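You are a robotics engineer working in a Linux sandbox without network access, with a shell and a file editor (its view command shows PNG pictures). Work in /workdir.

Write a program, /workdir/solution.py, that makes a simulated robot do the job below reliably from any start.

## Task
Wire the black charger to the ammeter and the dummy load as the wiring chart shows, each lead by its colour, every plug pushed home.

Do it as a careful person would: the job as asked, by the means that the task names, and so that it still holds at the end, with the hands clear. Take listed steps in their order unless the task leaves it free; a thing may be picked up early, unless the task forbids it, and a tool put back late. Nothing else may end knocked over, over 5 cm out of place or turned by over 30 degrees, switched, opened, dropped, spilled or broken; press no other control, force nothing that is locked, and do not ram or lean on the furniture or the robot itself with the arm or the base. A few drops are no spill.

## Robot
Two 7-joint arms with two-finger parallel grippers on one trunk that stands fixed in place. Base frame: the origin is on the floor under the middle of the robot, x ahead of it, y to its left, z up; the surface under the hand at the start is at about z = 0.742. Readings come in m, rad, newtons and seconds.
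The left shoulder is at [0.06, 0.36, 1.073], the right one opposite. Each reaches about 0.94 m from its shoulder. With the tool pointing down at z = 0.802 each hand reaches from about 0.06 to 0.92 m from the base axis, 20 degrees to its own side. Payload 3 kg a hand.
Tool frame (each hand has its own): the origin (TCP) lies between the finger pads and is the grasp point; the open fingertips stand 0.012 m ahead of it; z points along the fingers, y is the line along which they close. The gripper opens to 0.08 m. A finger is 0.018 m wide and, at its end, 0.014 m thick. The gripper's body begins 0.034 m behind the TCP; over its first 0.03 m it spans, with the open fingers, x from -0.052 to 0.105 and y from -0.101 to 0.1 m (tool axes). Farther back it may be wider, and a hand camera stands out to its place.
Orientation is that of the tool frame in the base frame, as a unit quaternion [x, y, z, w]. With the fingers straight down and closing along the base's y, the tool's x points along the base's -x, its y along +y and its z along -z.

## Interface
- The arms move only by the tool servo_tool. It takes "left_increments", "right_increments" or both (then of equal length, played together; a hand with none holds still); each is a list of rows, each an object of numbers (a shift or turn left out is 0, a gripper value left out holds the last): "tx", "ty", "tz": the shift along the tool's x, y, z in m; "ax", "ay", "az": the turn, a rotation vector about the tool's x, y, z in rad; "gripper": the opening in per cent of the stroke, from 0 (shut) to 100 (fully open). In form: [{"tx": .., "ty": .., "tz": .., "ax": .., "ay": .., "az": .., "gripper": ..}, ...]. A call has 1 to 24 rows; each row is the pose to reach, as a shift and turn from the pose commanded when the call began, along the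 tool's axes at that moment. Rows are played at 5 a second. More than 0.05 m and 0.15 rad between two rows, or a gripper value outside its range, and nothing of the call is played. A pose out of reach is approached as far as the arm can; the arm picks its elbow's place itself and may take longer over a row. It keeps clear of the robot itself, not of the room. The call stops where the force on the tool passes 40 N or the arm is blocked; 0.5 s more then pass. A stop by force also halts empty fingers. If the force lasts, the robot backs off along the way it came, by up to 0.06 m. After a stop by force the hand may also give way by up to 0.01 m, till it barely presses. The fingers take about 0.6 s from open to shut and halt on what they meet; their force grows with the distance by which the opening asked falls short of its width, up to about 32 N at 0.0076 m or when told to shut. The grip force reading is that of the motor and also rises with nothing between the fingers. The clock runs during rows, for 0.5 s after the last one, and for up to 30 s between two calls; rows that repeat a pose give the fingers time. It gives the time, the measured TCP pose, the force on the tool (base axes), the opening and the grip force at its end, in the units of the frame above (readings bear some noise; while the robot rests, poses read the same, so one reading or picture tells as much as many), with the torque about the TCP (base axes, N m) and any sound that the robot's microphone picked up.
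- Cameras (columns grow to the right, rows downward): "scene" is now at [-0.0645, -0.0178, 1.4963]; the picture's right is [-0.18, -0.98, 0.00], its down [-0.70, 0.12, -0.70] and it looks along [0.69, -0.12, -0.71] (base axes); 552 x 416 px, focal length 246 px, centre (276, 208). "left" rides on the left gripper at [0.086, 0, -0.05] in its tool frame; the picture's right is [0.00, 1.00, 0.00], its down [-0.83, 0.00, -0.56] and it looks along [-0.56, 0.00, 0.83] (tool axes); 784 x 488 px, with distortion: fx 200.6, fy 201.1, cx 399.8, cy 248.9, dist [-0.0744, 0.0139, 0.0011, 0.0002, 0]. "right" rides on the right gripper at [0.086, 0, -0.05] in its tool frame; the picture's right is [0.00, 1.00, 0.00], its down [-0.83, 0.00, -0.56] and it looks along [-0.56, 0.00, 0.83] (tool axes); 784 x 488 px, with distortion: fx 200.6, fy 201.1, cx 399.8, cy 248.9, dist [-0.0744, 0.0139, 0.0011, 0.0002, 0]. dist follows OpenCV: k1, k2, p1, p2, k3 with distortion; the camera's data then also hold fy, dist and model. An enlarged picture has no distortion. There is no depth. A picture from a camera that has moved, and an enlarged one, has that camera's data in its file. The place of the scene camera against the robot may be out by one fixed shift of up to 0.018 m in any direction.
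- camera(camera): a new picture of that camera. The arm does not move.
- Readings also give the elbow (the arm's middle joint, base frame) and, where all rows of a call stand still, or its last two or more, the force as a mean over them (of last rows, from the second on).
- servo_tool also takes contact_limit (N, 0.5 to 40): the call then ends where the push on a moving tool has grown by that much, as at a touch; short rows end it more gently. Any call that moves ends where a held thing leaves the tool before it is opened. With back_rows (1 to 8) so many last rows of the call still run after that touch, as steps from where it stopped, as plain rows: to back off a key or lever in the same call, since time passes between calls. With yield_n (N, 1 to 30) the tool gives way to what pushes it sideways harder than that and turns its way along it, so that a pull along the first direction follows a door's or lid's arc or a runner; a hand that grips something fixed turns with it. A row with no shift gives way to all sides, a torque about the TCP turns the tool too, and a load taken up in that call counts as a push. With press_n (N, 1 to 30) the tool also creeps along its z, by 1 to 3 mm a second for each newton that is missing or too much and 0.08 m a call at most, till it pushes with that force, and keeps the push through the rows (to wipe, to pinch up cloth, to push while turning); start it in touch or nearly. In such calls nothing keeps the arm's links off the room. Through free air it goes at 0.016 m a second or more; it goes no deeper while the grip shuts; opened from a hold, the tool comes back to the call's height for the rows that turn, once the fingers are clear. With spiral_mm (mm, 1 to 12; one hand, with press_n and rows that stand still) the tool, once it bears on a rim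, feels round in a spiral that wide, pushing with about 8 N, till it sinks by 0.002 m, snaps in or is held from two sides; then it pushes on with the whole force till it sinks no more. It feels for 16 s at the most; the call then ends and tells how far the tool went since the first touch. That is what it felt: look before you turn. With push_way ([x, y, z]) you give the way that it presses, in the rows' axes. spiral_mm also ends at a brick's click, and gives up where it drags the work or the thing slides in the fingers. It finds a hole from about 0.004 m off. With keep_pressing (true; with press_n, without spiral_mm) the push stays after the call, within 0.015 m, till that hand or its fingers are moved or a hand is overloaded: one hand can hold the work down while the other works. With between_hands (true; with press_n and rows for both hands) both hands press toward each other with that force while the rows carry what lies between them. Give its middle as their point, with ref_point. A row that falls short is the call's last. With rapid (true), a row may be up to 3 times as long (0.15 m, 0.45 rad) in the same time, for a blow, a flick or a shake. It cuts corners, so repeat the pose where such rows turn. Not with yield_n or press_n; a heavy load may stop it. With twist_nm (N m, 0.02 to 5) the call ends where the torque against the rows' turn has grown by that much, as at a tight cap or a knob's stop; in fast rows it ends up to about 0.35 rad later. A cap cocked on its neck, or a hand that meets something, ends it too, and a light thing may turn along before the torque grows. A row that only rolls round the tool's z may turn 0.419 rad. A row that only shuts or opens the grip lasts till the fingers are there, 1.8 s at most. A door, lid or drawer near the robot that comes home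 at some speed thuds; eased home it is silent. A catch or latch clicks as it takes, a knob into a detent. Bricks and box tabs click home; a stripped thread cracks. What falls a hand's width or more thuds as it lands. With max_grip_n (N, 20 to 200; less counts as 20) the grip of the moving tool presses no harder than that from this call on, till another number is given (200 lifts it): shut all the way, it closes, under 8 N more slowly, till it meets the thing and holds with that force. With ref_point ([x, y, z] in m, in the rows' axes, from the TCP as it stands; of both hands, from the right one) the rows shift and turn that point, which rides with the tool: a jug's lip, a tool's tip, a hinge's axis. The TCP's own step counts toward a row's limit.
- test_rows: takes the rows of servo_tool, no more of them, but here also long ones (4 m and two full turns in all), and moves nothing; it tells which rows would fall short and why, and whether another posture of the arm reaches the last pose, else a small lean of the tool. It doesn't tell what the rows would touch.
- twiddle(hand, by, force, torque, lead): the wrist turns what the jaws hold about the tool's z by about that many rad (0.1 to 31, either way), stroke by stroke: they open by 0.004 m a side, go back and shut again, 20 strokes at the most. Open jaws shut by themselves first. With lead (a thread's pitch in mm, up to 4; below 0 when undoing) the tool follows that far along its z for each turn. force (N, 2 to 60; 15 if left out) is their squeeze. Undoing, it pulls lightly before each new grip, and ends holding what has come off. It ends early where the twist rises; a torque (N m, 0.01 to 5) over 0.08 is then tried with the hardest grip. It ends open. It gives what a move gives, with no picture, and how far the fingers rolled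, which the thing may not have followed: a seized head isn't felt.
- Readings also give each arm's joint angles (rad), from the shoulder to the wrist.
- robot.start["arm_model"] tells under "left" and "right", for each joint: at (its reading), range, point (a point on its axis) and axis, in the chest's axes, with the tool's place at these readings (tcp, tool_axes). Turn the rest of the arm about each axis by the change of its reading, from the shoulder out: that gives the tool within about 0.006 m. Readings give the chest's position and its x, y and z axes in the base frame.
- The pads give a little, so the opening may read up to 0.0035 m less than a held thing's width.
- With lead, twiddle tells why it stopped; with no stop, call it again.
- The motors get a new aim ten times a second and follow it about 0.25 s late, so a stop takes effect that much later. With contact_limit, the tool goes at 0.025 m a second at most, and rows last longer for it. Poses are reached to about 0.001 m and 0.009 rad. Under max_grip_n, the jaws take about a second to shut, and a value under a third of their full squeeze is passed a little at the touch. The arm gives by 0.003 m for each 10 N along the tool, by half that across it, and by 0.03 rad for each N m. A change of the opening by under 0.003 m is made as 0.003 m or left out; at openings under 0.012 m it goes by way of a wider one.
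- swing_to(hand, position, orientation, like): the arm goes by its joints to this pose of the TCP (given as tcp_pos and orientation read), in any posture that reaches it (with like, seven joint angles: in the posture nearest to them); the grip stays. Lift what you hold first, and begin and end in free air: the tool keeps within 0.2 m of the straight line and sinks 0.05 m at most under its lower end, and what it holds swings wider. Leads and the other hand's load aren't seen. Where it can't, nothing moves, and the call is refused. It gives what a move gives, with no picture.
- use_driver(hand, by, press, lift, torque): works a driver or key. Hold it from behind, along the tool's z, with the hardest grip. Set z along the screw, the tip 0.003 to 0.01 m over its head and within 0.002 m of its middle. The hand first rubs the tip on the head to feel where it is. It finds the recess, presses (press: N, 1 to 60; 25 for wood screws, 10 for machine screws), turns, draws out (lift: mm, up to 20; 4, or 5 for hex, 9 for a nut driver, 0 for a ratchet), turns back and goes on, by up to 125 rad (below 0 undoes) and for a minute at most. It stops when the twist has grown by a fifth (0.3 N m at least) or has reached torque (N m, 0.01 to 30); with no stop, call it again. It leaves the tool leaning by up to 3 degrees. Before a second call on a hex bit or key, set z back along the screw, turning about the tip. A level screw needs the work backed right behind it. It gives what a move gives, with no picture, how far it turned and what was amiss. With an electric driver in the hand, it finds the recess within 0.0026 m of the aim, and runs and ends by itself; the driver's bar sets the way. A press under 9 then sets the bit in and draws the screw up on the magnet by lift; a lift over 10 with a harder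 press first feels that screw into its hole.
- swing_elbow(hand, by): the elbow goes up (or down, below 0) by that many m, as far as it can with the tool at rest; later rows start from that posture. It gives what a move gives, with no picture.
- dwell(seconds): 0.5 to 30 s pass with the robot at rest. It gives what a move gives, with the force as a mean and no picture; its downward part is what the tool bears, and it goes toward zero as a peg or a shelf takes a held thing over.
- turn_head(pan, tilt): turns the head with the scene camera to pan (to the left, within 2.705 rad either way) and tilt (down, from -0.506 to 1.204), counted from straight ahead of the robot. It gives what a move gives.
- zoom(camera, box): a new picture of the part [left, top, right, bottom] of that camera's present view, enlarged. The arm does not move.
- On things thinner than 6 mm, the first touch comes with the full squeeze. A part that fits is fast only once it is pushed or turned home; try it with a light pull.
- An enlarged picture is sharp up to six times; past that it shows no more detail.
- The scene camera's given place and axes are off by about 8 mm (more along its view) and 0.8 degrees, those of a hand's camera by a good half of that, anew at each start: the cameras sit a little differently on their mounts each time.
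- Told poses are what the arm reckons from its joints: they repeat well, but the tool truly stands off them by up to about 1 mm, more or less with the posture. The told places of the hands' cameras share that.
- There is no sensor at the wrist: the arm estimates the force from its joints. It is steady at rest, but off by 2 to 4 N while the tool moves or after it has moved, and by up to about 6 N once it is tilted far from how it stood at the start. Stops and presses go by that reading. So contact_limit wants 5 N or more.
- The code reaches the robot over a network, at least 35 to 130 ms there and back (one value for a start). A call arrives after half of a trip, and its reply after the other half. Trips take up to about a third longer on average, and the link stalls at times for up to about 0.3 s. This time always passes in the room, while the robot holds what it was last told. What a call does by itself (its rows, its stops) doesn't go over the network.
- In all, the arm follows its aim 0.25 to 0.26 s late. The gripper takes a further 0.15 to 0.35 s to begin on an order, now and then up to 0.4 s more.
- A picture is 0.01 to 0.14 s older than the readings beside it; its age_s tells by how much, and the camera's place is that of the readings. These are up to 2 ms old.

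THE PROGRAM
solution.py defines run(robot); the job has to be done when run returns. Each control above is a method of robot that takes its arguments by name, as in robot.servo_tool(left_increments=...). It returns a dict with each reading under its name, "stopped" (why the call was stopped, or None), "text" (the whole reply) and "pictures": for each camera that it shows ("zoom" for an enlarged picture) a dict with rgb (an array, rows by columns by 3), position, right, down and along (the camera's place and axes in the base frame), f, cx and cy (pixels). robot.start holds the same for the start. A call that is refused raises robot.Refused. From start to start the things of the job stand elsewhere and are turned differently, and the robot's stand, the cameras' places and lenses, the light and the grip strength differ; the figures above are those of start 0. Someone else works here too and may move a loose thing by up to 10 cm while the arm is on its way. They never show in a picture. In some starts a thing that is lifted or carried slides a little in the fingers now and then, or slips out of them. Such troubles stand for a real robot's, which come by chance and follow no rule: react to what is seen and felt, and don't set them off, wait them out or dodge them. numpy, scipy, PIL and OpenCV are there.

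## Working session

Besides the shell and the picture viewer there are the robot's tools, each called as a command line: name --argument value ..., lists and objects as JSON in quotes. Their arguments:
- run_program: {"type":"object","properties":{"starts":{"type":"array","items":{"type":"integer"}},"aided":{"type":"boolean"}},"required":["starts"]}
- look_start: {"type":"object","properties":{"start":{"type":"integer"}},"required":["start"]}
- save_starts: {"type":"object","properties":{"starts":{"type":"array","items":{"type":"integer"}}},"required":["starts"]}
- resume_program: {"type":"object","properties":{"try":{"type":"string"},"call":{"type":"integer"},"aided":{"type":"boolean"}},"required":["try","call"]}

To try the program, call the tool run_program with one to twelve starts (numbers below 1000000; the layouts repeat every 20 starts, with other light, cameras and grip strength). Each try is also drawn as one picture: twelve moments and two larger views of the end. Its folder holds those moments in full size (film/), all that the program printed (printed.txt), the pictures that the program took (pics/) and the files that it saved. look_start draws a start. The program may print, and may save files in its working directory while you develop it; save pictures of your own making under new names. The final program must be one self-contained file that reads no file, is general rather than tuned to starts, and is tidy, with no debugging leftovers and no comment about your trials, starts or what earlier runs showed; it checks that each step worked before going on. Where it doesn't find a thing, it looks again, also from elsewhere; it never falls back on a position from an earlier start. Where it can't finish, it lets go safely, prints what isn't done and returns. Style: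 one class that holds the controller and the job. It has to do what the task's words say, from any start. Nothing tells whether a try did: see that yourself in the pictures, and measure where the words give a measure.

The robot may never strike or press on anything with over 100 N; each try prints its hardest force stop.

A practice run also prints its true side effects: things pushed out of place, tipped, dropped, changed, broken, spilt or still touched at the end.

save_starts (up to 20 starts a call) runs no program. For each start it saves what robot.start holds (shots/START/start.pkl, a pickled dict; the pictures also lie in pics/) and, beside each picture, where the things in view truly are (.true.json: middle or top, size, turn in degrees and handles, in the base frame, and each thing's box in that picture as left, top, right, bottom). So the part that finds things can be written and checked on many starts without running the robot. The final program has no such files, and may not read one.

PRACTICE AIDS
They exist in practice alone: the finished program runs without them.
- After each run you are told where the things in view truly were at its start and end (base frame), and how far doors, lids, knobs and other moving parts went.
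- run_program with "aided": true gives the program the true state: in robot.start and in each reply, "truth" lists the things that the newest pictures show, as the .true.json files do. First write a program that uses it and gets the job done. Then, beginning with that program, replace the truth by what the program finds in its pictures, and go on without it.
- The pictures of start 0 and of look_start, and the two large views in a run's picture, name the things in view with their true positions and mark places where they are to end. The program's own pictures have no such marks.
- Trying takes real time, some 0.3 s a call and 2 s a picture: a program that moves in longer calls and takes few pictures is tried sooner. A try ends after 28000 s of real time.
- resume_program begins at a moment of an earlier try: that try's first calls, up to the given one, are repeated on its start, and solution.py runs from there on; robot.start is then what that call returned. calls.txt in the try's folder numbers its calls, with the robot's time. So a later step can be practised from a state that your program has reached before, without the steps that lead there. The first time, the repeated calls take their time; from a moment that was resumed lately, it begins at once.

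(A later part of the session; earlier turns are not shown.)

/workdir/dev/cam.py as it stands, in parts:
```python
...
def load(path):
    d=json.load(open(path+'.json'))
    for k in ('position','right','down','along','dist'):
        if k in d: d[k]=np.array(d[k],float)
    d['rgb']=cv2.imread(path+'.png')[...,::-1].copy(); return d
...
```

```bash
cd /workdir; sed -n 420,490p dev/p_vision.py; sed -n 1,270p dev/p_job.py
```

```text
            places = at + (middle + moves[:, :3]) @ axes.T
            moved = places[:, None] + (edges - middle).reshape(-1, 3) @ turns.transpose(0, 2, 1)
            scores = np.sqrt(self.edge_steps(view, moved.reshape(count, -1, 2, 3), max(gap * scale, 1.2))) @ lengths / lengths.sum()
            order = np.argsort(-scores)
            best = moves[order[:max(count // 100, 5)]]
        return places[order[0]] - turns[order[0]] @ middle, turns[order[0]], float(scores[order[0]])

    def held_plug(self, tool, hold):
        """The shoulder's place and the axes of a plug in the hand."""
        level = tool[1] @ self.axes_of(np.array([0, 0, 0, 0, hold[2], 0])).T
        return tool[0] + level @ [hold[0], 0, hold[1]], level

    def read_hold(self, view, hold):
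        """How a plug really lies in the hand, from a close picture of its back: the outline of its body gives
        its place, and the rims of its tail give its pitch. Also tells how clear the outline is."""
        def ring(x, corners):
            points = np.insert(np.array(corners, float), 0, x, axis=1)
            return np.stack([points[:-1], points[1:]], 1)

        a, b = PLUG_HALF, FLAT
        back = np.array([CHAMFER - BODY, 0, 0])
        outline = ring(back[0], [(a, b), (b, a), (0, a), (-b, a), (-a, b), (-a, 0), (-a, -b), (-b, -a), (0, -a), (b, -a), (a, -b), (a, 0), (a, b)])
        arc = np.array([(np.cos(t), np.sin(t)) for t in rad(np.arange(0, 181, 30))])
        rims = np.vstack([ring(-BODY, 0.00445 * arc), ring(-BODY - TAIL, 0.00283 * arc)])
        tool = self.tool_in(view)
        at, axes, score = self.fit_edges(view, *self.held_plug(tool, hold), outline, [0.007, 0.001, 0.006, 0.04, 0, 0])
        pitches = rad(np.arange(-20, 20.1, 0.25))
        turns = axes @ Rotation.from_euler("Y", -pitches[:, None]).as_matrix()
        steps = self.edge_steps(view, at + axes @ back + np.einsum("nij,ekj->neki", turns, rims - back), 1.8)
        best = np.argmax(steps[:, :6].mean(1) * steps[:, 6:].mean(1))
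        offset = turns[best].T @ (at + axes @ back - tool[0]) - back
        return np.array([offset[0], offset[2], hold[2] - pitches[best]]), score

    def body_shows(self, view, plug):
        """The share of a plug's top that has its colour in a picture; what other leads hide counts half."""
        grid = np.stack(np.meshgrid(np.linspace(-0.026, -0.004, 12), np.linspace(-0.004, 0.004, 5), 0.005), -1)[:, :, 0]
        rgb = self.sample(view, plug.at + grid @ self.plug_axes(plug.yaw).T)[0]
        own, other = self.own_and_other(view, rgb, plug.colour, self.ground_light(view, plug))
        return float((own + other / 2).mean())

    def refine_plug(self, view, plug):
        """A lying plug's exact place in a close picture, or None if it isn't about where it was seen."""
        found = []
        for at, yaw in ((plug.at, plug.yaw), (plug.at - BODY * self.heading(plug.yaw), plug.yaw + np.pi)):
            axes = self.plug_axes(yaw)
            at, axes, score = self.fit_edges(view, at, axes, self.outline_edges(view, at, axes), [0.008, 0.007, 0, 0, 0, 0.25])
            fit = Rec(colour=plug.colour, at=at, yaw=np.arctan2(axes[1, 0], axes[0, 0]))
            fit.score = score * (1 + 0.3 * self.has_ends(view, fit))
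            if self.body_shows(view, fit) > 0.6:
                found.append(fit)
        return max(found, key=lambda fit: fit.score, default=None)

    @staticmethod
    def wrap(angle):
        return (angle + np.pi) % (2 * np.pi) - np.pi

    @staticmethod
    def box_distance(points, middle, yaw, half):
        """Distance of points from an upright box (negative inside)."""
        c, s = np.cos(yaw), np.sin(yaw)
        over = np.abs((points - middle) @ np.array([[c, -s, 0], [s, c, 0], [0, 0, 1]])) - half
        return np.linalg.norm(np.maximum(over, 0), axis=-1) + np.minimum(over.max(-1), 0)

    def case_distance(self, device, points):
        width, depth, height = DEVICES[device].size
        place = self.places[device]
        middle = np.append(place[:2], TABLE) + depth / 2 * self.heading(place[3])
        return self.box_distance(points, middle, place[3], np.array([depth / 2, width / 2, height]))

    # ------------------------------------------------------------------ survey

    def camera_pose(self, hand, at, yaw, tilt):
        """The tool's pose that puts the hand's camera at a point."""
        pose = np.array([*at, yaw, tilt, 0.0])
        return self.shifted(pose, -self.axes_of(pose) @ self.nominal_at[hand])

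    def panel_line(self):
        """The x of the fixed panels and the y of the middle of the three cases."""
        return self.places["ammeter"][0], (self.places["charger"][1] + self.places["load"][1]) / 2

    def find_devices(self):
        for hand, x, y in (("right", 0.36, 0.0), ("right", 0.46, -0.12), ("left", 0.36, 0.16), ("left", 0.48, 0.24), ("right", 0.28, 0.0)):
            self.travel(hand, self.camera_pose(hand, (x, y, TABLE + 0.30), 0, rad(15)), opening=0.08)
            self.balance_white(self.picture(hand))
            view = self.close_up(hand, [(x + 0.3, y + dy, TABLE + SOCKET_HEIGHT) for dy in (-0.33, 0.33)], 0.03)
            for device in DEVICES:
                place = None if device in self.places else self.spot_device(view, device)
                if place is not None:
                    self.places[device] = place
            if len(self.places) == len(DEVICES):
                return
        raise Setback("not found: " + ", ".join(d for d in DEVICES if d not in self.places))

    def sight_rings(self, view, devices, reach, skip=()):
        """Where the free sockets of some devices show in a picture."""
        sightings = []
        for device in devices:
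            yaw = self.places[device][3]
            for colour in DEVICES[device].sockets:
                near = self.socket(device, colour)
                ray = near - self.eye(view)[0]
                distance = np.linalg.norm(ray)
                if (device, colour) in self.seated or (device, colour) in skip or ray @ self.heading(yaw) < 0.45 * distance:
                    continue
                point, score = self.find_ring(view, near, yaw, reach)
                if score > 0.45:
                    sightings.append(Rec(view=view, device=device, colour=colour, point=point, pixel=self.project(view, point),
                                         metres=distance / view.focal[0], error=0.0002 + 0.3 * distance / view.focal[0]))
        return sightings

    def adjust(self, sightings):
        """Fits the devices' places and the errors of the camera mounts to all sightings of the rings."""
        before = np.concatenate([self.mount[hand] for hand in HANDS] + [self.places[device] for device in DEVICES])
        prior = np.append(np.zeros(12), before[12:])
        spread = np.array(([0.004] * 3 + [0.01] * 3) * 2 + [0.03, 0.03, 0.002, 0.2] * 3)

        def unpack(z):
            x = prior + z * spread
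            return dict(zip(HANDS, x[:12].reshape(2, 6))), dict(zip(DEVICES, x[12:].reshape(3, 4)))

        def residual(z):
            mounts, places = unpack(z)
            misses = [(self.project(s.view, self.socket(s.device, s.colour, places[s.device]), mounts[s.view.hand]) - s.pixel)
                      * s.metres / s.error for s in sightings]
            heights = [(place[2] - TABLE - SOCKET_HEIGHT) / 0.0007 for place in places.values()]
            return np.concatenate([*misses, heights, z])

        self.mount, self.places = unpack(least_squares(residual, (before - prior) / spread, loss="soft_l1", max_nfev=25).x)

    def calibrate(self):
        """Each hand looks at the sockets from several sides, which gives their places and its camera's error."""
        sightings = []
        for hand, devices in (("right", ("ammeter", "load")), ("left", ("ammeter", "charger"))):
            x = min(self.places[device][0] for device in devices)
            y = np.mean([self.places[device][1] for device in devices])
            own = 0
            for back, aside, height, yaw, tilt in ((0.25, 0, 0.28, 0, 0), (0.14, 0.1, 0.2, -50, 0), (0.21, 0, 0.09, 0, 25),
                                                   (0.19, -0.1, 0.13, 35, 20), (0.13, 0, 0.2, 0, -15)):
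                pose = self.camera_pose(hand, (x - back, y + SIDE[hand] * aside, TABLE + height), SIDE[hand] * rad(yaw), rad(tilt))
                while self.within_reach(hand, pose) is None or self.clearance(pose, 0.08) < 0.02:
                    pose = self.shifted(pose, [-0.02, SIDE[hand] * 0.015, 0.005])
                self.travel(hand, pose, opening=0.08)
                view = self.picture(hand)
                if not own:
                    self.balance_white(view)
                seen = self.sight_rings(view, DEVICES, 0.014 if own < 12 else 0.008)
                own += len(seen)
                sightings += seen
                self.adjust(sightings)
            if own < 10:
                raise Setback(f"the {hand} camera saw too few sockets")

    def update_charger(self, hand):
        """The charger stands loose, so its place is taken anew from its free sockets at every look round."""
        if all(("charger", colour) in self.seated for colour in DEVICES["charger"].sockets):
            return
        view = self.close_up(hand, self.places["charger"][:3], 0.13)
        seen = self.sight_rings(view, ["charger"], 0.012)
        if not seen:
            place = self.spot_device(view, "charger")
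            if place is None:
                return
            self.places["charger"][[0, 1, 3]] = place[[0, 1, 3]]
            seen = self.sight_rings(view, ["charger"], 0.012)
        before = self.places["charger"]
        spread = np.array([0.02, 0.02, 0, 0.03])

        def residual(z):
            misses = [(self.project(view, self.socket("charger", s.colour, before + z * spread)) - s.pixel) * s.metres / 0.0005 for s in seen]
            return np.concatenate([*misses, z])

        self.places["charger"] = before + least_squares(residual, np.zeros(4), loss="soft_l1").x * spread

    def look_round(self, attempt=0):
        """Looks over the bench from above and lists the plugs that are still to be wired."""
        hand = self.watcher
        x, y = self.panel_line()
        back, aside, height = ((0.24, 0, 0.33), (0.2, 0.17, 0.29), (0.2, -0.17, 0.29), (0.3, 0, 0.29), (0.16, 0, 0.27))[attempt % 5]
        pose = self.camera_pose(hand, (x - back, y + aside + SIDE[hand] * 0.03, TABLE + height), 0, rad(-5))
        if self.within_reach(hand, pose) is None:
            hand = self.watcher = HANDS[1 - HANDS.index(hand)]
        if self.wound_up(hand):
            self.park(hand)
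        self.travel(hand, pose, opening=0.08, step=0.048)
        self.update_charger(hand)
        halves = [self.close_up(hand, [(x + dx, y + side * dy, TABLE) for dx, dy in ((-0.31, -0.03), (-0.31, 0.34), (0.07, 0.4))], 0.005)
                  for side in (-1, 1)]
        self.bench = self.top_view([self.picture(hand), *halves], (x - 0.1, y), (0.26, 0.5))
        self.seated = {socket for socket in self.seated if not self.came_out(*socket)}
        self.loose = [plug for colour in CHART if self.free_sockets(colour) for plug in self.likely_plugs(colour)]

    def came_out(self, device, colour):
        """Whether a socket that had its plug shows empty again."""
        plug = self.seated_plug(device, colour)
        view = self.best_view(plug.at)
        return self.body_shows(view, plug) < 0.3 and self.find_ring(view, plug.at, plug.yaw, 0.005)[1] > 0.45

    def likely_plugs(self, colour):
        """The loose plugs of a lead: what shows now, and what was seen before and may be half hidden now."""
        found = self.find_plugs(colour)
        for plug in found:
            if plug.doubt > 0.25:
                plug.doubt += 0.2 * sum(c == colour and np.linalg.norm(at - self.middle(plug)) < 0.012 for c, at in self.mirages)
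        for old in [plug for plug in self.loose if plug.colour == colour]:
            same = [plug for plug in found if np.linalg.norm(self.middle(plug) - self.middle(old)) < 0.008]
            shows = self.body_shows(self.best_view(old.at), old)
            if not same and shows > 0.5:
                old.doubt, old.sure = max(old.doubt, 0.4), False
                found.append(old)
            elif same and old.sure and same[0].doubt > 0.25 and shows > 0.55:
                found = [old if plug is same[0] else plug for plug in found]
        return sorted((plug for plug in found if plug.doubt < 0.6), key=lambda p: p.doubt)[:len(self.free_sockets(colour))]

    # ------------------------------------------------------------------ planning

    def grip_pose(self, plug, tilt, reverse=False):
        """The pose that grips a lying plug with the fingertips just off the bench."""
        height = 0.012 * np.cos(tilt) + 0.009 * abs(np.sin(tilt)) + 0.0008
        back = BODY / 2 + (GRIP_BACK - BODY / 2) * tilt / rad(28) * (-1 if reverse else 1)
        at = plug.at - back * self.heading(plug.yaw)
        return np.array([at[0], at[1], TABLE + height, plug.yaw + np.pi * reverse, tilt, 0.0])

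    def hold_of(self, plug, pose):
        """How a plug lies in the hand: how far its shoulder is ahead of and above the tool's middle when
        the plug is level, and the tilt that the tool then has."""
        offset = plug.at - pose[:3]
        return np.array([offset @ self.heading(pose[3]), offset[2], pose[4]])

    def holding_pose(self, hold, at, yaw, roll=0.0):
        """The tool's pose that brings a held plug's shoulder level to a point."""
        offset = Rotation.from_euler("ZX", [yaw, roll]).apply([hold[0], 0, hold[1]])
        return np.array([*(at - offset), yaw, hold[2], roll])

    def seat_pose(self, hand, hold, device, colour, seated=None):
        """The pose at which a held plug is home, rolled as far as the neighbours require, or None."""
        others = (self.seated if seated is None else seated) - {(device, colour)}
        best, best_score = None, -np.inf
        for roll in (0, 8, -8, 16, -16, 23, -23, 29, -29, 34, -34, 38, -38):
            pose = self.within_reach(hand, self.holding_pose(hold, self.socket(device, colour), self.places[device][3], rad(roll)))
            if pose is not None:
                room = self.clearance(pose, 0.021, seated=others)
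                score = min(room, 0.005) - abs(roll) * 2e-5
                if room > 0.0005 and score > best_score:
                    best, best_score = pose, score
                if room > 0.005:
                    break
        return best

    def finger_clutter(self, pose):
        """The share of the open fingers' landing places that cables cover."""
        along, across = np.meshgrid(np.linspace(-0.012, 0.012, 13), np.r_[-0.028:-0.011:0.002, 0.012:0.029:0.002])
        points = pose[:3] + along[..., None] * self.heading(pose[3]) + across[..., None] * self.heading(pose[3] + np.pi / 2)
        return self.clutter(points).mean()

    def grip_fits(self, hand, plug, tilt, reverse=False, ignore=(), room=0.004):
        """The grip pose if the arm reaches it and the hand has room on its way down, else None."""
        pose = self.within_reach(hand, self.grip_pose(plug, tilt, reverse))
        if pose is None or any(self.clearance(self.shifted(pose, UP * z), GRIP_OPEN, (plug, *ignore)) < room for z in (0, 0.02, 0.04)):
            return None
        return pose

    def grips(self, plug, ignore=(), room=0.004):
        """All ways to take hold of a plug, whether or not it can then be wired."""
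        for hand, reverse, tilt in product(HANDS, (False, True), rad(np.array([8, 25, -20]))):
            pose = self.grip_fits(hand, plug, tilt, reverse, ignore, room)
            if pose is not None:
                yield hand, tilt, reverse, pose

    def nearest_case(self, point):
        """The distance of a point from the nearest case, and that case's yaw."""
        return min((self.case_distance(device, point), place[3]) for device, place in self.places.items())

    def gap(self, plug, other):
        """The least distance between the axes of two plugs."""
        one, two = (self.along(p, np.linspace(-PIN, BODY + TAIL, 8)) for p in (plug, other))
        return np.linalg.norm(one[:, None] - two, axis=-1).min()

    @staticmethod
    def moved(plug, shift):
        return Rec(colour=plug.colour, at=plug.at + shift, yaw=plug.yaw)

    def in_the_way(self, spot, plug):
        """Whether a plug that is put on a spot lies where another one still has to be raked out."""
        for other in self.stuck:
            room, yaw = self.nearest_case(self.middle(other))
            lane = [self.moved(other, -s * self.heading(yaw)) for s in np.arange(0, OPEN_GROUND - room + 0.01, 0.02)]
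            if other is not plug and any(self.gap(spot, place) < 0.04 for place in lane):
                return True
        return False

    def seat_fits(self, socket, seated):
        holds = [np.array([GRIP_BACK, -0.009, rad(tilt)]) for tilt in (27, 31)]
        return any(self.seat_pose(hand, hold, *socket, seated) is not None for hold in holds for hand in HANDS)

    def obstructs(self, socket):
        """Whether a plug in this socket would leave the hand no room at one that is still free."""
        return any(not self.seat_fits(other, self.seated | {socket}) and self.seat_fits(other, self.seated)
                   for other in self.free_sockets() if other != socket)

    def direct_moves(self, plug, devices, ignore=()):
        """The ways to take a plug from where it lies straight to a socket."""
        for device, hand in product(devices, HANDS):
            for tilt in (rad(27), rad(22), rad(31), rad(15)):
                pose = self.grip_fits(hand, plug, tilt, ignore=ignore)
                seat = None if pose is None else self.seat_pose(hand, self.hold_of(plug, pose), device, plug.colour)
                if seat is not None:
                    strain = max(self.stretch(hand, p)[0] for p in (pose, seat))
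                    cost = (10 * max(strain - 0.64, 0) + 0.3 * abs(pose[3] - seat[3]) + abs(seat[5]) + 3 * self.finger_clutter(pose)
                            + 3 * np.linalg.norm((seat - pose)[:3]) + 4 * self.nearest_case(plug.at)[0])
                    yield Rec(act=self.wire, plug=plug, hand=hand, tilt=tilt, reverse=False, device=device, cost=cost, path=[pose, seat])
                    break

    def staging_moves(self, plug, devices):
        """The ways to lay a plug down elsewhere so that it can be wired from there."""
        x, y = self.panel_line()
        anchors = [self.socket(*key) for key in self.seated if key[1] == plug.colour]
        grips = list(self.grips(plug))
        spots = []
        for back, aside, yaw in product(np.arange(0.08, 0.22, 0.02), np.arange(-0.3, 0.31, 0.03), rad(np.arange(-66, 67, 22))):
            spot = Rec(colour=plug.colour, at=np.array([x - back, y + aside, TABLE + PLUG_HALF]), yaw=yaw)
            if grips and np.linalg.norm(spot.at - plug.at) > 0.03 and all(np.linalg.norm(spot.at - at) < LEAD_REACH for at in anchors):
                ground = spot.at + np.mgrid[-0.05:0.025:0.004, -0.03:0.031:0.004, 0:1].reshape(3, -1).T @ self.plug_axes(yaw).T
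                spot.cost = (8 * self.clutter(ground).mean() + 2 * np.linalg.norm(spot.at - plug.at)
                             + 0.1 * abs(self.wrap(yaw - plug.yaw)) + 0.05 * abs(yaw) + 0.05 * self.random.random())
                spots.append(spot)
        count = 0
        for spot in sorted(spots, key=lambda s: s.cost)[:300]:
            for hand, tilt, reverse, pose in [] if self.in_the_way(spot, plug) else grips:
                down = self.grip_fits(hand, spot, tilt, reverse, ignore=(plug,), room=0.008)
                if down is not None and abs(down[3] - pose[3]) < rad(200):
                    if any(self.stretch(m.hand, m.path[0])[0] < 0.675 for m in self.direct_moves(spot, devices, ignore=(plug,))):
                        count += 1
                        yield Rec(act=self.relay, plug=plug, hand=hand, tilt=tilt, reverse=reverse, path=[pose, down],
                                  cost=spot.cost + 3 * self.finger_clutter(pose))
                    break
            if count >= 4:
                return

    def rake_entry(self, hand, plug, point, way, yaw, wanted):
```

```bash
cd /workdir; sed -n 270,570p dev/p_job.py; cat dev/tail_dev.py dev/tail_final.py; cat dev/s.sh dev/log.sh dev/t_hold.py; ls runs* tries* 2>/dev/null | head -30; ls
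```

```text
    def rake_entry(self, hand, plug, point, way, yaw, wanted):
        """Where the shut fingertips can come down beyond a point, as near to the wanted gap as there is room for.
        Gives the poses of the descent and the gap, or None."""
        for gap, tilt in product(np.arange(wanted, 0.001, -0.002), rad(np.array([12, 20, 27, 33]))):
            heel = 0.012 * np.sin(tilt) + 0.009 * np.cos(tilt) * (way @ self.heading(yaw))
            at = point - (gap + 0.014 * abs(way @ self.heading(yaw + np.pi / 2))) * way - heel * self.heading(yaw)
            height = 0.012 * np.cos(tilt) + 0.009 * np.sin(tilt) + 0.001
            start = self.within_reach(hand, np.array([at[0], at[1], TABLE + height, yaw, tilt, 0]))
            if start is None or self.clearance(start, 0, (plug,)) < 0.0015:
                continue
            descent = [self.shifted(start, 0.015 * UP - s * self.axes_of(start)[:, 2]) for s in (0.05, 0.033, 0.017, 0)]
            if all(self.clearance(pose, 0, (plug,)) > 0.0015 for pose in descent):
                return [descent[0], descent[-1], start], gap
        return None

    def raking_moves(self, plug, devices):
        """The ways to shove a plug, or tow it by its cable, to where it can be gripped. Each names the plug
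        that it would run into, if any."""
        yaw = self.nearest_case(self.middle(plug))[1]
        others = [other for other in self.loose if other is not plug]
        cable = self.trace_cable(plug)
        handles = [(self.along(plug, back), self.heading(plug.yaw), gap) for back, gap in ((0.023, 0.016), (0.046, 0.01))]
        handles += [(b, b - a, 0.01) for a, b in zip(cable, cable[1:])]
        for turn in rad(np.array([180, 155, 205, 130, 230, 90, 270, 45, 315, 0])):
            way = self.heading(yaw + turn)
            ends = []
            for length in np.arange(0.03, 0.155, 0.015):
                spot = self.moved(plug, length * way)
                if spot.at[0] > self.panel_line()[0] - 0.25 and next(self.grips(spot, self.loose, 0.012), None):
                    lane = [self.moved(plug, s * way) for s in np.arange(0.015, length, 0.015)]
                    blocker = next((other for other in others if self.gap(spot, other) < 0.04
                                    or any(self.gap(place, other) < min(0.022, self.gap(plug, other) - 0.002) for place in lane)), None)
                    ends.append((2 * length + 0.5 * self.in_the_way(spot, plug) + (blocker is not None), length, blocker))
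            if not ends:
                continue
            cost, length, blocker = min(ends, key=lambda end: end[0])
            for hand, (point, line, wanted) in product(HANDS, handles):
                entry = self.rake_entry(hand, plug, point, way, yaw, wanted) if abs(way @ line) < 0.82 * np.linalg.norm(line) else None
                if entry is not None:
                    descent, gap = entry
                    slack = max(np.linalg.norm(point - plug.at) - 0.03, 0)
                    end = self.shifted(descent[-1], (gap - 0.5 * wanted + length + 0.6 * slack) * way)
                    if self.within_reach(hand, end) is not None and all(
                            self.clearance(pose, 0, self.loose) > 0.0015 for pose in self.between([descent[-1], end], 0.015, 1)):
                        ground = descent[-1][:3] + np.mgrid[-0.008:0.009:0.002, -0.014:0.015:0.002, 0:1].reshape(3, -1).T
                        yield Rec(act=self.rake, plug=plug, hand=hand, path=[descent[-1], end], descent=descent, blocker=blocker,
                                  cost=cost + 0.15 * abs(turn - np.pi) + 3 * slack + 0.6 * (1 - gap / wanted) + self.clutter(ground).mean()
                                  + self.stretch(hand, descent[-1])[0] + 0.25 * self.setbacks_at(plug) * self.random.random())

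    def setbacks_at(self, plug):
        return sum(colour == plug.colour and np.linalg.norm(at - plug.at) < 0.015 for colour, at in self.failures)

    def best_move(self, kind, plugs, devices, patience):
        """The cheapest move of a kind that the arm can follow, leaving out plugs at which too many have failed."""
        moves = [move for plug in plugs if self.setbacks_at(plug) < patience for move in kind(plug, devices)]
        for move in sorted(moves, key=lambda m: m.cost + 0.3 * self.setbacks_at(m.plug))[:8]:
            self.park(HANDS[1 - HANDS.index(move.hand)])
            path = [self.shifted(pose, UP * z) for pose in move.path for z in (0.07, 0, 0.07)]
            if self.arm_follows(move.hand, path[:-1]):
                return move
        return None

    def freeing_move(self, plugs):
        """Rakes a plug into the open, or first lays aside another that is in the way of that."""
        move = self.best_move(self.raking_moves, plugs, None, 7)
        if move and move.blocker:
            devices = [device for device, _ in self.free_sockets(move.blocker.colour)]
            return self.best_move(self.staging_moves, [move.blocker], devices, 2) or move
        return move

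    def next_move(self):
        """While no plugs stand in the way, all loose ones are brought into the open. Then they are wired lead by
        lead, from the panels toward the robot: straight to a socket if that can be done, else by way of a better spot."""
        def room(plug):
            return self.nearest_case(self.middle(plug))[0]

        self.stuck = [plug for plug in self.loose if not next(self.grips(plug, self.loose), None)]
        for plug in sorted(self.stuck, key=room, reverse=True):
            move = self.freeing_move([plug])
            if move:
                return move
        harmless = [socket for socket in self.free_sockets() if not self.obstructs(socket)]
        leads = {plug.colour: [p for p in self.loose if p.colour == plug.colour] for plug in self.loose}
        order = sorted(leads, key=lambda c: (min(p.doubt for p in leads[c]) > 0.35, len(self.free_sockets(c)), min(map(room, leads[c]))))
        for sockets in (harmless, self.free_sockets()):
            for colour in order:
                devices = [device for device, c in sockets if c == colour]
                move = devices and (self.best_move(self.direct_moves, leads[colour], devices, 2)
                                    or self.best_move(self.staging_moves, leads[colour], devices, 3) or self.freeing_move(leads[colour]))
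                if move:
                    return move
        return None

    # ------------------------------------------------------------------ handling

    def look_down_on(self, hand, point, yaw, margin, opening):
        """A close picture of a point from above."""
        pose = self.camera_pose(hand, point + 0.17 * UP, yaw, rad(-5))
        for _ in range(12):
            if self.within_reach(hand, pose) is not None and self.clearance(pose, opening) > 0.015:
                self.travel(hand, self.within_reach(hand, pose), opening=opening)
                return self.close_up(hand, point, margin)
            pose = self.shifted(pose, [-0.015, SIDE[hand] * 0.008, 0.003])
        raise Setback("there is no view from above")

    def landing(self, plug, pose):
        """How far along a plug the fingers come down so as to miss the cables; from there they slide to the grip."""
        def cost(offset):
            path = [self.shifted(pose, s * self.heading(plug.yaw)) for s in np.linspace(0, offset, 4)]
            if min(self.clearance(p, GRIP_OPEN, (plug,)) for p in path) < 0.002:
                return np.inf
            chance = 0.03 * self.setbacks_at(plug) * self.random.random()
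            return self.finger_clutter(path[-1]) + (0.6 if offset < 0 else 1.2) * abs(offset) + chance

        return min(np.arange(-8, 8) * 0.005, key=cost)

    def inspect(self, hand, plug, yaw, tolerance):
        """Corrects a plug's place from a close picture; it is a setback if the plug is farther off than a tolerance."""
        middle = self.middle(plug)
        view = self.look_down_on(hand, middle, yaw, 0.06, GRIP_OPEN)
        self.bench = self.top_view([view], middle, (0.075, 0.075))
        near = [p for p in self.find_plugs(plug.colour) if p.doubt < 0.55 and np.linalg.norm(self.middle(p) - middle) < 0.025]
        seen = self.refine_plug(view, near[0]) if near else None
        if seen is None:
            self.mirages.append((plug.colour, middle))
            self.loose = [other for other in self.loose if other is not plug]
            raise Setback(f"no {plug.colour} plug lies where one seemed to be")
        off = np.linalg.norm(seen.at - plug.at)
        plug.at, plug.yaw, plug.doubt, plug.sure = seen.at, seen.yaw, min(plug.doubt, 0.2), True
        if off > tolerance:
            raise Setback(f"the {plug.colour} plug doesn't lie as it was seen")

    def pick(self, move):
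        """Looks at the plug once more from close by, grips it and tells how it lies in the hand."""
        hand, plug = move.hand, move.plug
        self.watcher = hand
        self.inspect(hand, plug, move.path[0][3], 0.015)
        pose = self.grip_fits(hand, plug, move.tilt, move.reverse, room=0.0015)
        if pose is None:
            raise Setback(f"there is no room to grip the {plug.colour} plug")
        offset = self.landing(plug, pose)
        down = self.shifted(pose, offset * self.heading(plug.yaw))
        self.travel(hand, self.shifted(down, UP * 0.045))
        self.move(hand, self.shifted(down, UP * 0.018), step=0.02)
        self.settle(hand, self.shifted(down, UP * 0.018))
        if self.move(hand, down, step=0.004, touch=7):
            if self.here(hand)[2] > pose[2] + 0.0055:
                raise Setback(f"something is in the way of the fingers at the {plug.colour} plug")
            pose = self.raised(pose, max(pose[2], self.here(hand)[2] + 0.0005))
        if np.abs(self.here(hand) - pose)[:3].max() > 0.001:
            self.move(hand, pose, step=0.005, touch=10)
        self.grip(hand, 0)
        if not self.holds_plug(hand):
            raise Setback(f"the fingers shut to {self.opening(hand)} m, which isn't a plug")
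        self.loose = [other for other in self.loose if other is not plug]
        hold = self.hold_of(plug, self.here(hand))
        if offset:
            self.back_out(hand, plug)
        return hold

    def back_out(self, hand, plug):
        """Draws a gripped plug backward, so that a cable lying across it slides off over the pin."""
        lifted = self.shifted(self.here(hand), 0.008 * UP)
        path = [self.shifted(lifted, s * (0.3 * UP - self.heading(plug.yaw))) for s in (0.015, 0.03, 0.045)]
        if all(self.clearance(pose, 0.013) > 0.003 and self.within_reach(hand, pose) is not None for pose in path):
            self.move(hand, lifted, path[-1], step=0.012)

    def holds_plug(self, hand):
        return 0.0105 < self.opening(hand) < 0.0148

    def carry(self, hand, goal):
        now = self.here(hand)
        path = self.route(hand, now, goal, 0.013)
        self.move(hand, self.raised(now, min(now[2] + 0.02, path[0][2])), *path, step=0.022)
        if not self.holds_plug(hand):
            raise Setback("the plug slipped out of the fingers")

    def measure_hold(self, hand, hold):
        """A carried plug may have slid in the fingers, so its lie is read off a close picture."""
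        at, axes = self.held_plug(self.tool(hand), hold)
        seen, score = self.read_hold(self.close_up(hand, at + axes @ [CHAMFER - BODY, 0, 0], 0.013), hold)
        return seen if score > 0.6 else hold

    def let_go(self, hand):
        """Opens the fingers and draws them off along their own line, then upward."""
        self.grip(hand, 0.022)
        clear = self.shifted(self.here(hand), -0.035 * self.tool(hand)[1][:, 2])
        self.move(hand, clear, self.shifted(clear, [-0.01, 0, 0.04]), step=0.018)

    def lay_down(self, hand, pose):
        self.carry(hand, self.shifted(pose, UP * 0.015))
        self.move(hand, pose, step=0.004, touch=6)
        self.let_go(hand)

    def relay(self, move):
        self.pick(move)
        self.lay_down(move.hand, move.path[1])

    def push_home(self, hand, seat, rest):
        """Finds the socket and pushes harder and harder till the plug snaps home. Pushing a little downward
        too helps to keep a loose case in its place."""
        ahead = self.heading(seat[3])

        def depth():
            return (self.here(hand) - seat)[:3] @ ahead

        self.feel_in(hand, ahead)
        for forward, down in ((12, 0), (22, 2), (29, 4), (31, 7), (33, 9), (34, 10), (35, 10)):
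            if self.snapped() or not 0.002 - PIN < depth() < 0.008:
                break
            self.lean(hand, forward * ahead - down * UP, rest)
        home = self.snapped()
        self.ease(hand, rest)
        if not home and depth() > -0.002:
            before = depth()
            self.lean(hand, -8 * ahead, rest)
            home = before - depth() < 0.001
            self.ease(hand, rest)
        return home

    def wire(self, move):
        hand, socket = move.hand, (move.device, move.plug.colour)
        hold = self.pick(move)
        seat = move.path[1]
        ahead = self.heading(seat[3])
        self.carry(hand, self.shifted(seat, -0.04 * ahead + 0.01 * UP))
        for _ in range(3):
            hold = self.measure_hold(hand, hold)
            seat = self.seat_pose(hand, hold, *socket)
            if seat is None or not self.holds_plug(hand):
                break
            before = self.shifted(seat, -(PIN + 0.004) * ahead)
            self.move(hand, self.shifted(before, -0.01 * ahead), before, step=0.015)
            self.settle(hand, before)
            home = self.push_home(hand, seat, self.force(hand))
            if move.device == "charger":
                self.places["charger"][:3] += np.clip((self.here(hand) - seat)[:3] @ ahead - 0.001, 0, 0.012) * ahead
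            if home:
                self.seated.add(socket)
                self.let_go(hand)
                return
            self.move(hand, self.shifted(self.here(hand), -0.02 * ahead), step=0.004)
            self.move(hand, self.shifted(seat, -0.04 * ahead + 0.01 * UP), step=0.015)
        raise Setback(f"the {socket[1]} plug didn't go into the {socket[0]}")

    def rake(self, move):
        hand, (start, end) = move.hand, move.path
        self.watcher = hand
        if move.plug.doubt > 0.35 and not move.plug.sure:
            self.inspect(hand, move.plug, start[3], 0.005)
        self.failures.append((move.plug.colour, move.plug.at))
        self.travel(hand, move.descent[0], opening=0)
        if self.move(hand, move.descent[1], step=0.006, touch=8):
            self.move(hand, move.descent[0], step=0.015)
            raise Setback(f"something is in the way of the fingers over the {move.plug.colour} plug")
        self.settle(hand, move.descent[1])
        if self.move(hand, start, step=0.003, touch=6) and self.here(hand)[2] > start[2] + 0.002:
            poses = self.between([self.here(hand), self.raised(end, self.here(hand)[2])], 0.006, 0.1)
            self.servo(hand, self.rows(hand, poses[:24]), press_n=5, push_way=(self.tool(hand)[1].T @ -UP).tolist())
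        else:
            self.move(hand, self.raised(end, max(end[2], self.here(hand)[2])), step=0.005, touch=12)
        now = self.shifted(self.here(hand), 0.008 * (start - end)[:3] / np.linalg.norm((start - end)[:3]))
        self.move(hand, self.shifted(now, 0.003 * UP), self.shifted(now, 0.02 * UP), self.shifted(now, 0.06 * UP), step=0.02)

    def recover(self):
        """Puts down whatever a hand still holds and lifts both hands clear."""
        for hand in HANDS:
            now = self.here(hand)
            if now[2] > TABLE + 0.16:
                continue
            if 0.002 < self.opening(hand) < 0.02 and now[2] > TABLE + 0.025:
                goal = now * [1, 1, 1, 1, 1, 0]
                goal[0] = min(goal[0], self.panel_line()[0] - 0.12)
                self.move(hand, goal, step=0.02)
                self.move(hand, self.raised(goal, TABLE + 0.016), step=0.004, touch=6)
            self.let_go(hand)

    def run(self):
        self.find_devices()
        self.calibrate()
        self.watcher = "left"
        looks = 0
        for _ in range(60):
            move = None
            try:
                self.look_round(looks)
                if not self.free_sockets():
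                    break
                move = self.next_move()
                looks = 0 if move else looks + 1
                if move:
                    move.act(move)
                elif looks > 5:
                    break
            except Setback as setback:
                print("Trying again:", setback)
                if move:
                    self.failures.append((move.plug.colour, move.plug.at))
                self.recover()
        for hand in HANDS:
            self.park(hand)


import pickle, time, traceback
np.set_printoptions(precision=4, suppress=True, linewidth=220)
class Dev(Wiring):
    nv = 0; truth = []; extra = {}
    def log(self, *a): print('[%6.1f]' % self.reading['time_s'], *a, flush=True)
    def keep(self, tag, view, **extra):
        Dev.nv += 1
        d = dict(view.__dict__); d['rgb'] = cv2.imencode('.png', view.rgb.astype(np.uint8)[..., ::-1])[1].tobytes()
        pickle.dump(dict(view=d, mount=dict(self.mount), white=dict(self.white), mat_light=dict(self.mat_light), places=dict(self.places), seated=set(self.seated), truth=self.truth,
                         nominal=(self.nominal_at, self.nominal_axes), reading={k: v for k, v in self.reading.items() if k.startswith(('left', 'right'))}, **extra, **self.extra), open('v%03d_%s.pkl' % (Dev.nv, tag), 'wb'))
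    def picture(self, hand):
        v = super().picture(hand); self.keep(self.tag, v); return v
    def close_up(self, hand, points, margin):
        v = super().close_up(hand, points, margin); self.keep(self.tag + 'Z', v, points=points); return v
    def __init__(self, robot):
        outer = self
        class R:
            Refused = robot.Refused; start = robot.start
            def __getattr__(s, n):
                def f(**k):
                    r = getattr(robot, n)(**k)
                    if n in ('camera', 'zoom'): outer.truth = r.get('truth', [])
                    if n == 'test_rows' and 'fall short' in r['text']: outer.log('   test:', r['text'][:150])
                    if n == 'swing_to': outer.log('   swing', r[k['hand'] + '_joint angles'])
                    if n == 'servo_tool':
                        ex = [x for x in r['text'].split('\n') if not x.startswith(('left', 'right', 'chest', 'head', 'time'))]
                        if ex: outer.log('   *', ' | '.join(x.split('; the commanded')[0][:110] for x in ex))
                    return r
                return f
        self.tag = 'x'
        super().__init__(R())
    def true_plugs(self, colour): return [t for t in self.truth if t['name'] == colour + ' banana plug']
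    def err(self, p):
        T = self.true_plugs(p.colour); c = p.at - 0.0115 * self.heading(p.yaw)
        return min(((c - t['centre']) for t in T), key=np.linalg.norm)[:2] * 1000 if T else np.zeros(2)
    def find_devices(self):
        self.tag = 'dev'; super().find_devices(); self.log('devices', self.places)
    def calibrate(self):
        self.tag = 'cal'; super().calibrate(); self.log('calibrated', self.places, self.mount)
        S = self.S; r = np.array([(self.project(s.view, self.socket(s.device, s.colour)) - s.pixel) * s.metres * 1000 for s in S])
        self.log('  n', len(S), 'rms mm', np.sqrt((r ** 2).mean(0)), 'max', np.abs(r).max())
    def adjust(self, S): self.S = S; super().adjust(S)
    def look_round(self, attempt=0):
        self.tag = 'ov'; super().look_round(attempt)
        self.log('look', attempt, ' '.join('%s(%.3f,%.3f,%d|%.2f e%.0f)' % (p.colour[0], *p.at[:2], np.degrees(p.yaw), p.doubt, np.linalg.norm(self.err(p))) for p in self.loose),
                 [(t['centre'], t['yaw']) for t in self.truth if t['name'] == 'tested charger'])
    def next_move(self):
        t = time.time(); m = super().next_move()
        if m: self.log('MOVE', m.act.__name__, m.plug.colour, m.hand, getattr(m, 'device', ''), 'c%.2f' % m.cost, [np.r_[p[:2].round(3), np.degrees(p[3:]).round()].tolist() for p in m.path], 'v%d' % Dev.nv, 'stuck', ''.join(p.colour[0] for p in self.stuck), '%.0fs' % (time.time() - t))
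        else: self.log('no move', 'v%d' % Dev.nv)
        return m
    def inspect(self, hand, plug, yaw, tol):
        self.tag = 'pick'; self.extra = dict(plug=dict(plug.__dict__)); super().inspect(hand, plug, yaw, tol)
    def pick(self, move):
        self.colour = move.plug.colour; h = super().pick(move)
        self.log('  picked', 'err', self.err(move.plug).round(1), 'hold', h * [1000, 1000, 57.3], 'w', self.opening(move.hand), 'grip', self.reading[move.hand + '_grasp_force'])
        return h
    def landing(self, plug, pose):
        o = super().landing(plug, pose); self.log('  landing %.3f clutter %.2f' % (o, self.finger_clutter(pose))); return o
    def true_hold(self, hand, colour):
        pose = self.here(hand); T = self.true_plugs(colour)
        if not T: return None
        t = min(T, key=lambda t: np.linalg.norm(t['centre'] - pose[:3])); pitch = rad(t['tilt'] - 90)
        F = Rotation.from_euler('ZX', [pose[3], pose[5]]).as_matrix(); c = F.T @ (t['centre'] - pose[:3]); pitch /= np.cos(pose[5])
        sh = c + 0.0115 * np.array([np.cos(pitch), 0, np.sin(pitch)])
        return np.array([sh[0] * np.cos(pitch) + sh[2] * np.sin(pitch), -sh[0] * np.sin(pitch) + sh[2] * np.cos(pitch), pose[4] - pitch]), c[1]
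    def measure_hold(self, hand, hold):
        self.tag = 'hold'; self.extra = dict(hold=hold, colour=self.colour); K = np.array([1000, 1000, 57.3])
        h = super().measure_hold(hand, hold); th = self.true_hold(hand, self.colour)
        self.log('  hold', (hold * K).round(1), '>', (h * K).round(1), 'err', th and ((h - th[0]) * K).round(1), 'w', self.opening(hand))
        return h
    def lean(self, hand, push, rest):
        super().lean(hand, push, rest); F = Rotation.from_euler('Z', self.seat[3]).as_matrix()
        self.leans.append('%.0f/%.0f@%.1f' % (*(F.T @ (rest - self.force(hand)))[:2], (F.T @ (self.here(hand) - self.seat)[:3])[0] * 1000))
    def push_home(self, hand, seat, rest):
        self.seat, self.leans = seat, []; home = super().push_home(hand, seat, rest); F = Rotation.from_euler('Z', seat[3]).as_matrix()
        self.log('  INSERT', home, (F.T @ (self.here(hand) - seat)[:3] * 1000).round(1), ' '.join(self.leans))
        return home
    def run(self):
        super().run(); self.log('END seated', len(self.seated))

def run(robot):
    try: Dev(robot).run()
    except KeyboardInterrupt: pass
    except Exception: print('\n'.join(l for l in traceback.format_exc().split('\n') if '^' not in l and '~~' not in l))
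    print('\n' * 3000 + 'end')


def run(robot):
    Wiring(robot).run()
#!/bin/bash
# short log
X="${X:-landing\|went.*sank\|swing\|picked\|] look\|] devices\|calibrated\|rms\|heard: snap *$}" W=${W:-150} /workdir/dev/log.sh "$@" | sed 's/^\[ *\([0-9]*\)[.0-9]*\]/\1/; s/, /,/g'
#!/bin/bash
# log.sh run [from] [count]
grep -v '^$' /workdir/runs/$1/printed.txt | sed -e 's/stops so far: [0-9]*, the hardest at [0-9]* N\( | \)\?//; s/the \(left\|right\) tool went since the first touch: /went /; s/stopped in row [0-9]* ([a-z ]*): it sank and bears again, or is held from two sides/sank/; s/stopped in row \([0-9]*\) ([a-z ]*): the force on the tool changed by as much as was asked/TOUCH row \1/; s/\.0,/,/g; s/\.0\]/]/g; s/  */ /g; s/(the readings.*//; s/ \[\]$//' | grep -v '\* *$' | grep -v "${X:-^zzz}" | cut -c1-${W:-200} | tail -n +${2:-1} | head -${3:-200}
from lv import *
def true_hold(j,hand,d):
    pose=j.here(hand); T=[t for t in d['truth'] if t['name'].endswith(' banana plug')]
    if not T: return None
    t=min(T,key=lambda t:np.linalg.norm(t['centre']-pose[:3])); pitch=rad(t['tilt']-90)
    F=Rotation.from_euler('ZX',[pose[3],pose[5]]).as_matrix(); c=F.T@(t['centre']-pose[:3]); pitch/=np.cos(pose[5])
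    sh=c+0.0115*np.array([np.cos(pitch),0,np.sin(pitch)])
    return np.array([sh[0]*np.cos(pitch)+sh[2]*np.sin(pitch),-sh[0]*np.sin(pitch)+sh[2]*np.cos(pitch),pose[4]-pitch])
ims=[];names=[];K=np.array([1000,1000,57.3])
for run in sys.argv[1:]:
  for f in V(run,'*holdZ'):
    j,v,d=lv(f); im=bgr(v); t=time.time(); h,s=j.read_hold(v,d['hold']); th=true_hold(j,v.hand,d); T=j.tool_in(v)
    def tip(h): a,x=j.held_plug(T,h); return (a+x[:,0]*PIN)[2]*1000
    print(run,f[-14:-10],(d['hold']*K).round(1),(h*K).round(1),'err',None if th is None else (((h-th)*K).round(1),'tip',round(tip(h)-tip(th),1),'geo',round(tip(d['hold'])-tip(th),1)),round(s,2),round(time.time()-t,1))
    at,ax=j.held_plug(T,h); im=np.clip((im/255.)**0.7*255,0,255).astype(np.uint8); draw(j,v,im,at,ax)
    c=j.project(v,at+ax@[-BODY,0,0]); ims.append(cv2.getRectSubPix(im,(280,280),(float(c[0]),float(c[1])))); names.append(f[-14:-10])
sheet(ims,'/workdir/pics/s.png',6,260,names)
runs:
002_start1
003_start1
004_start1
005_start1
006_start1
007_start1
007_start13
007_start17
007_start8
008_start1
009_start1
010_start1
010_start8
011_start0
011_start10
011_start11
011_start2
011_start3
011_start4
011_start5
011_start6
011_start7
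011_start9
012_start8
013_start8
014_start6
014_start9
__pycache__
dev
pics
runs
shots
solution.py
start0
tr.py
```

```bash
cd /workdir; dev/s.sh 014_start6 | head -50; head -30 runs/014_start6/calls.txt | cut -c1-200; python3 - <<'E'
import pickle,numpy as np
d=pickle.load(open('shots/0/start.pkl','rb'))
np.set_printoptions(precision=3,suppress=True)
am=d['arm_model']
print(type(am), am.keys())
import json
print(json.dumps(am['right'],default=lambda x: np.array(x).tolist())[:2500])
E
```

```text
51 MOVE rake black right c0.61 [[0.549,-0.085,0,12,0],[0.466,-0.085,0,12,0]] v16 stuck ybb 7s
77 MOVE relay yellow left c0.27 [[0.482,0.089,-92,8,0],[0.417,0.115,-66,8,0]] v20 stuck yb 7s
104 MOVE rake yellow left c0.54 [[0.551,0.093,-0,12,0],[0.498,0.093,-0,12,0]] v25 stuck yb 3s
131 MOVE rake black right c1.05 [[0.605,-0.222,0,33,0],[0.448,-0.149,0,33,0]] v29 stuck b 7s
153 MOVE wire black right load c0.60 [[0.536,-0.066,23,27,0],[0.582,-0.144,0,27,0]] v33 stuck 4s
173 hold [21.7 -9. 27.1] > [20.7 -9.4 26.8] err [-1.2 -0.3 0. ] w 0.0123
182 INSERT True [-1.4 0.1 -0. ] 11/0@-5.2 9/-0@-1.4 2/-1@-1.4
Trying again: the right arm fell short of its aim
Trying again: the right arm fell short of its aim
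Trying again: the right arm fell short of its aim
Trying again: the right arm fell short of its aim
Trying again: the right arm fell short of its aim
Trying again: the right arm fell short of its aim
Trying again: the right arm fell short of its aim
Trying again: the right arm fell short of its aim
Trying again: the right arm fell short of its aim
Trying again: the right arm fell short of its aim
Trying again: the right arm fell short of its aim
Trying again: the right arm fell short of its aim
Trying again: the right arm fell short of its aim
Trying again: the right arm fell short of its aim
Trying again: the right arm fell short of its aim
Trying again: the right arm fell short of its aim
Trying again: the right arm fell short of its aim
Trying again: the right arm fell short of its aim
Trying again: the right arm fell short of its aim
Trying again: the right arm fell short of its aim
Trying again: the right arm fell short of its aim
Trying again: the right arm fell short of its aim
Trying again: the right arm fell short of its aim
Trying again: the right arm fell short of its aim
Trying again: the right arm fell short of its aim
Trying again: the right arm fell short of its aim
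Trying again: the right arm fell short of its aim
Trying again: the right arm fell short of its aim
Trying again: the right arm fell short of its aim
Trying again: the right arm fell short of its aim
Trying again: the right arm fell short of its aim
Trying again: the right arm fell short of its aim
Trying again: the right arm fell short of its aim
Trying again: the right arm fell short of its aim
Trying again: the right arm fell short of its aim
Trying again: the right arm fell short of its aim
Trying again: the right arm fell short of its aim
Trying again: the right arm fell short of its aim
Trying again: the right arm fell short of its aim
Trying again: the right arm fell short of its aim
Trying again: the right arm fell short of its aim
Trying again: the right arm fell short of its aim
Trying again: the right arm fell short of its aim
1 2.4 s servo_tool
2 4.8 s servo_tool
3 4.9 s camera
4 5.1 s zoom
5 7.2 s servo_tool
6 7.3 s camera
7 10.5 s servo_tool
8 10.6 s camera
9 14.3 s servo_tool
10 14.4 s camera
11 17.1 s servo_tool
12 17.2 s camera
13 20.8 s servo_tool
14 20.9 s camera
15 24.5 s servo_tool
16 27.8 s servo_tool
17 27.9 s camera
18 31.2 s servo_tool
19 31.3 s camera
20 35.1 s servo_tool
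21 35.3 s camera
22 38.1 s servo_tool
23 38.2 s camera
24 41.9 s servo_tool
25 42.0 s camera
26 44.3 s servo_tool
27 44.5 s zoom
28 44.7 s zoom
29 44.9 s zoom
30 45.0 s camera
<class 'dict'> dict_keys(['left', 'right'])
{"at": [-0.1117, -0.10804, 0.01955, 2.23612, 0.00244, 1.01334, -0.0932], "range": [[-2.86234, 2.86234], [-1.72788, 1.72788], [-2.86234, 2.86234], [0.10472, 3.03687], [-2.86234, 2.86234], [-0.57596, 3.12414], [-3.64774, 2.07694]], "point": [[0.06, -0.36, 0.0], [0.06, -0.36, 0.0], [0.0261, -0.3562, 0.3142], [0.1078, -0.3637, 0.3231], [0.4757, -0.3981, 0.19], [0.4757, -0.3981, 0.19], [0.5634, -0.4063, 0.083]], "axis": [[0.0, 0.0, 1.0], [0.1115, 0.9938, 0.0], [-0.1072, 0.012, 0.9942], [0.0921, 0.9957, -0.0021], [0.845, -0.0793, -0.5289], [0.0934, 0.9956, -0.0001], [0.0001, -0.0001, -1.0]], "slides": [false, false, false, false, false, false, false], "tcp": [0.5634, -0.4063, -0.017], "tool_axes": [[-1.0, 0.0003, -0.0001], [0.0003, 1.0, -0.0001], [0.0001, -0.0001, -1.0]]}
```

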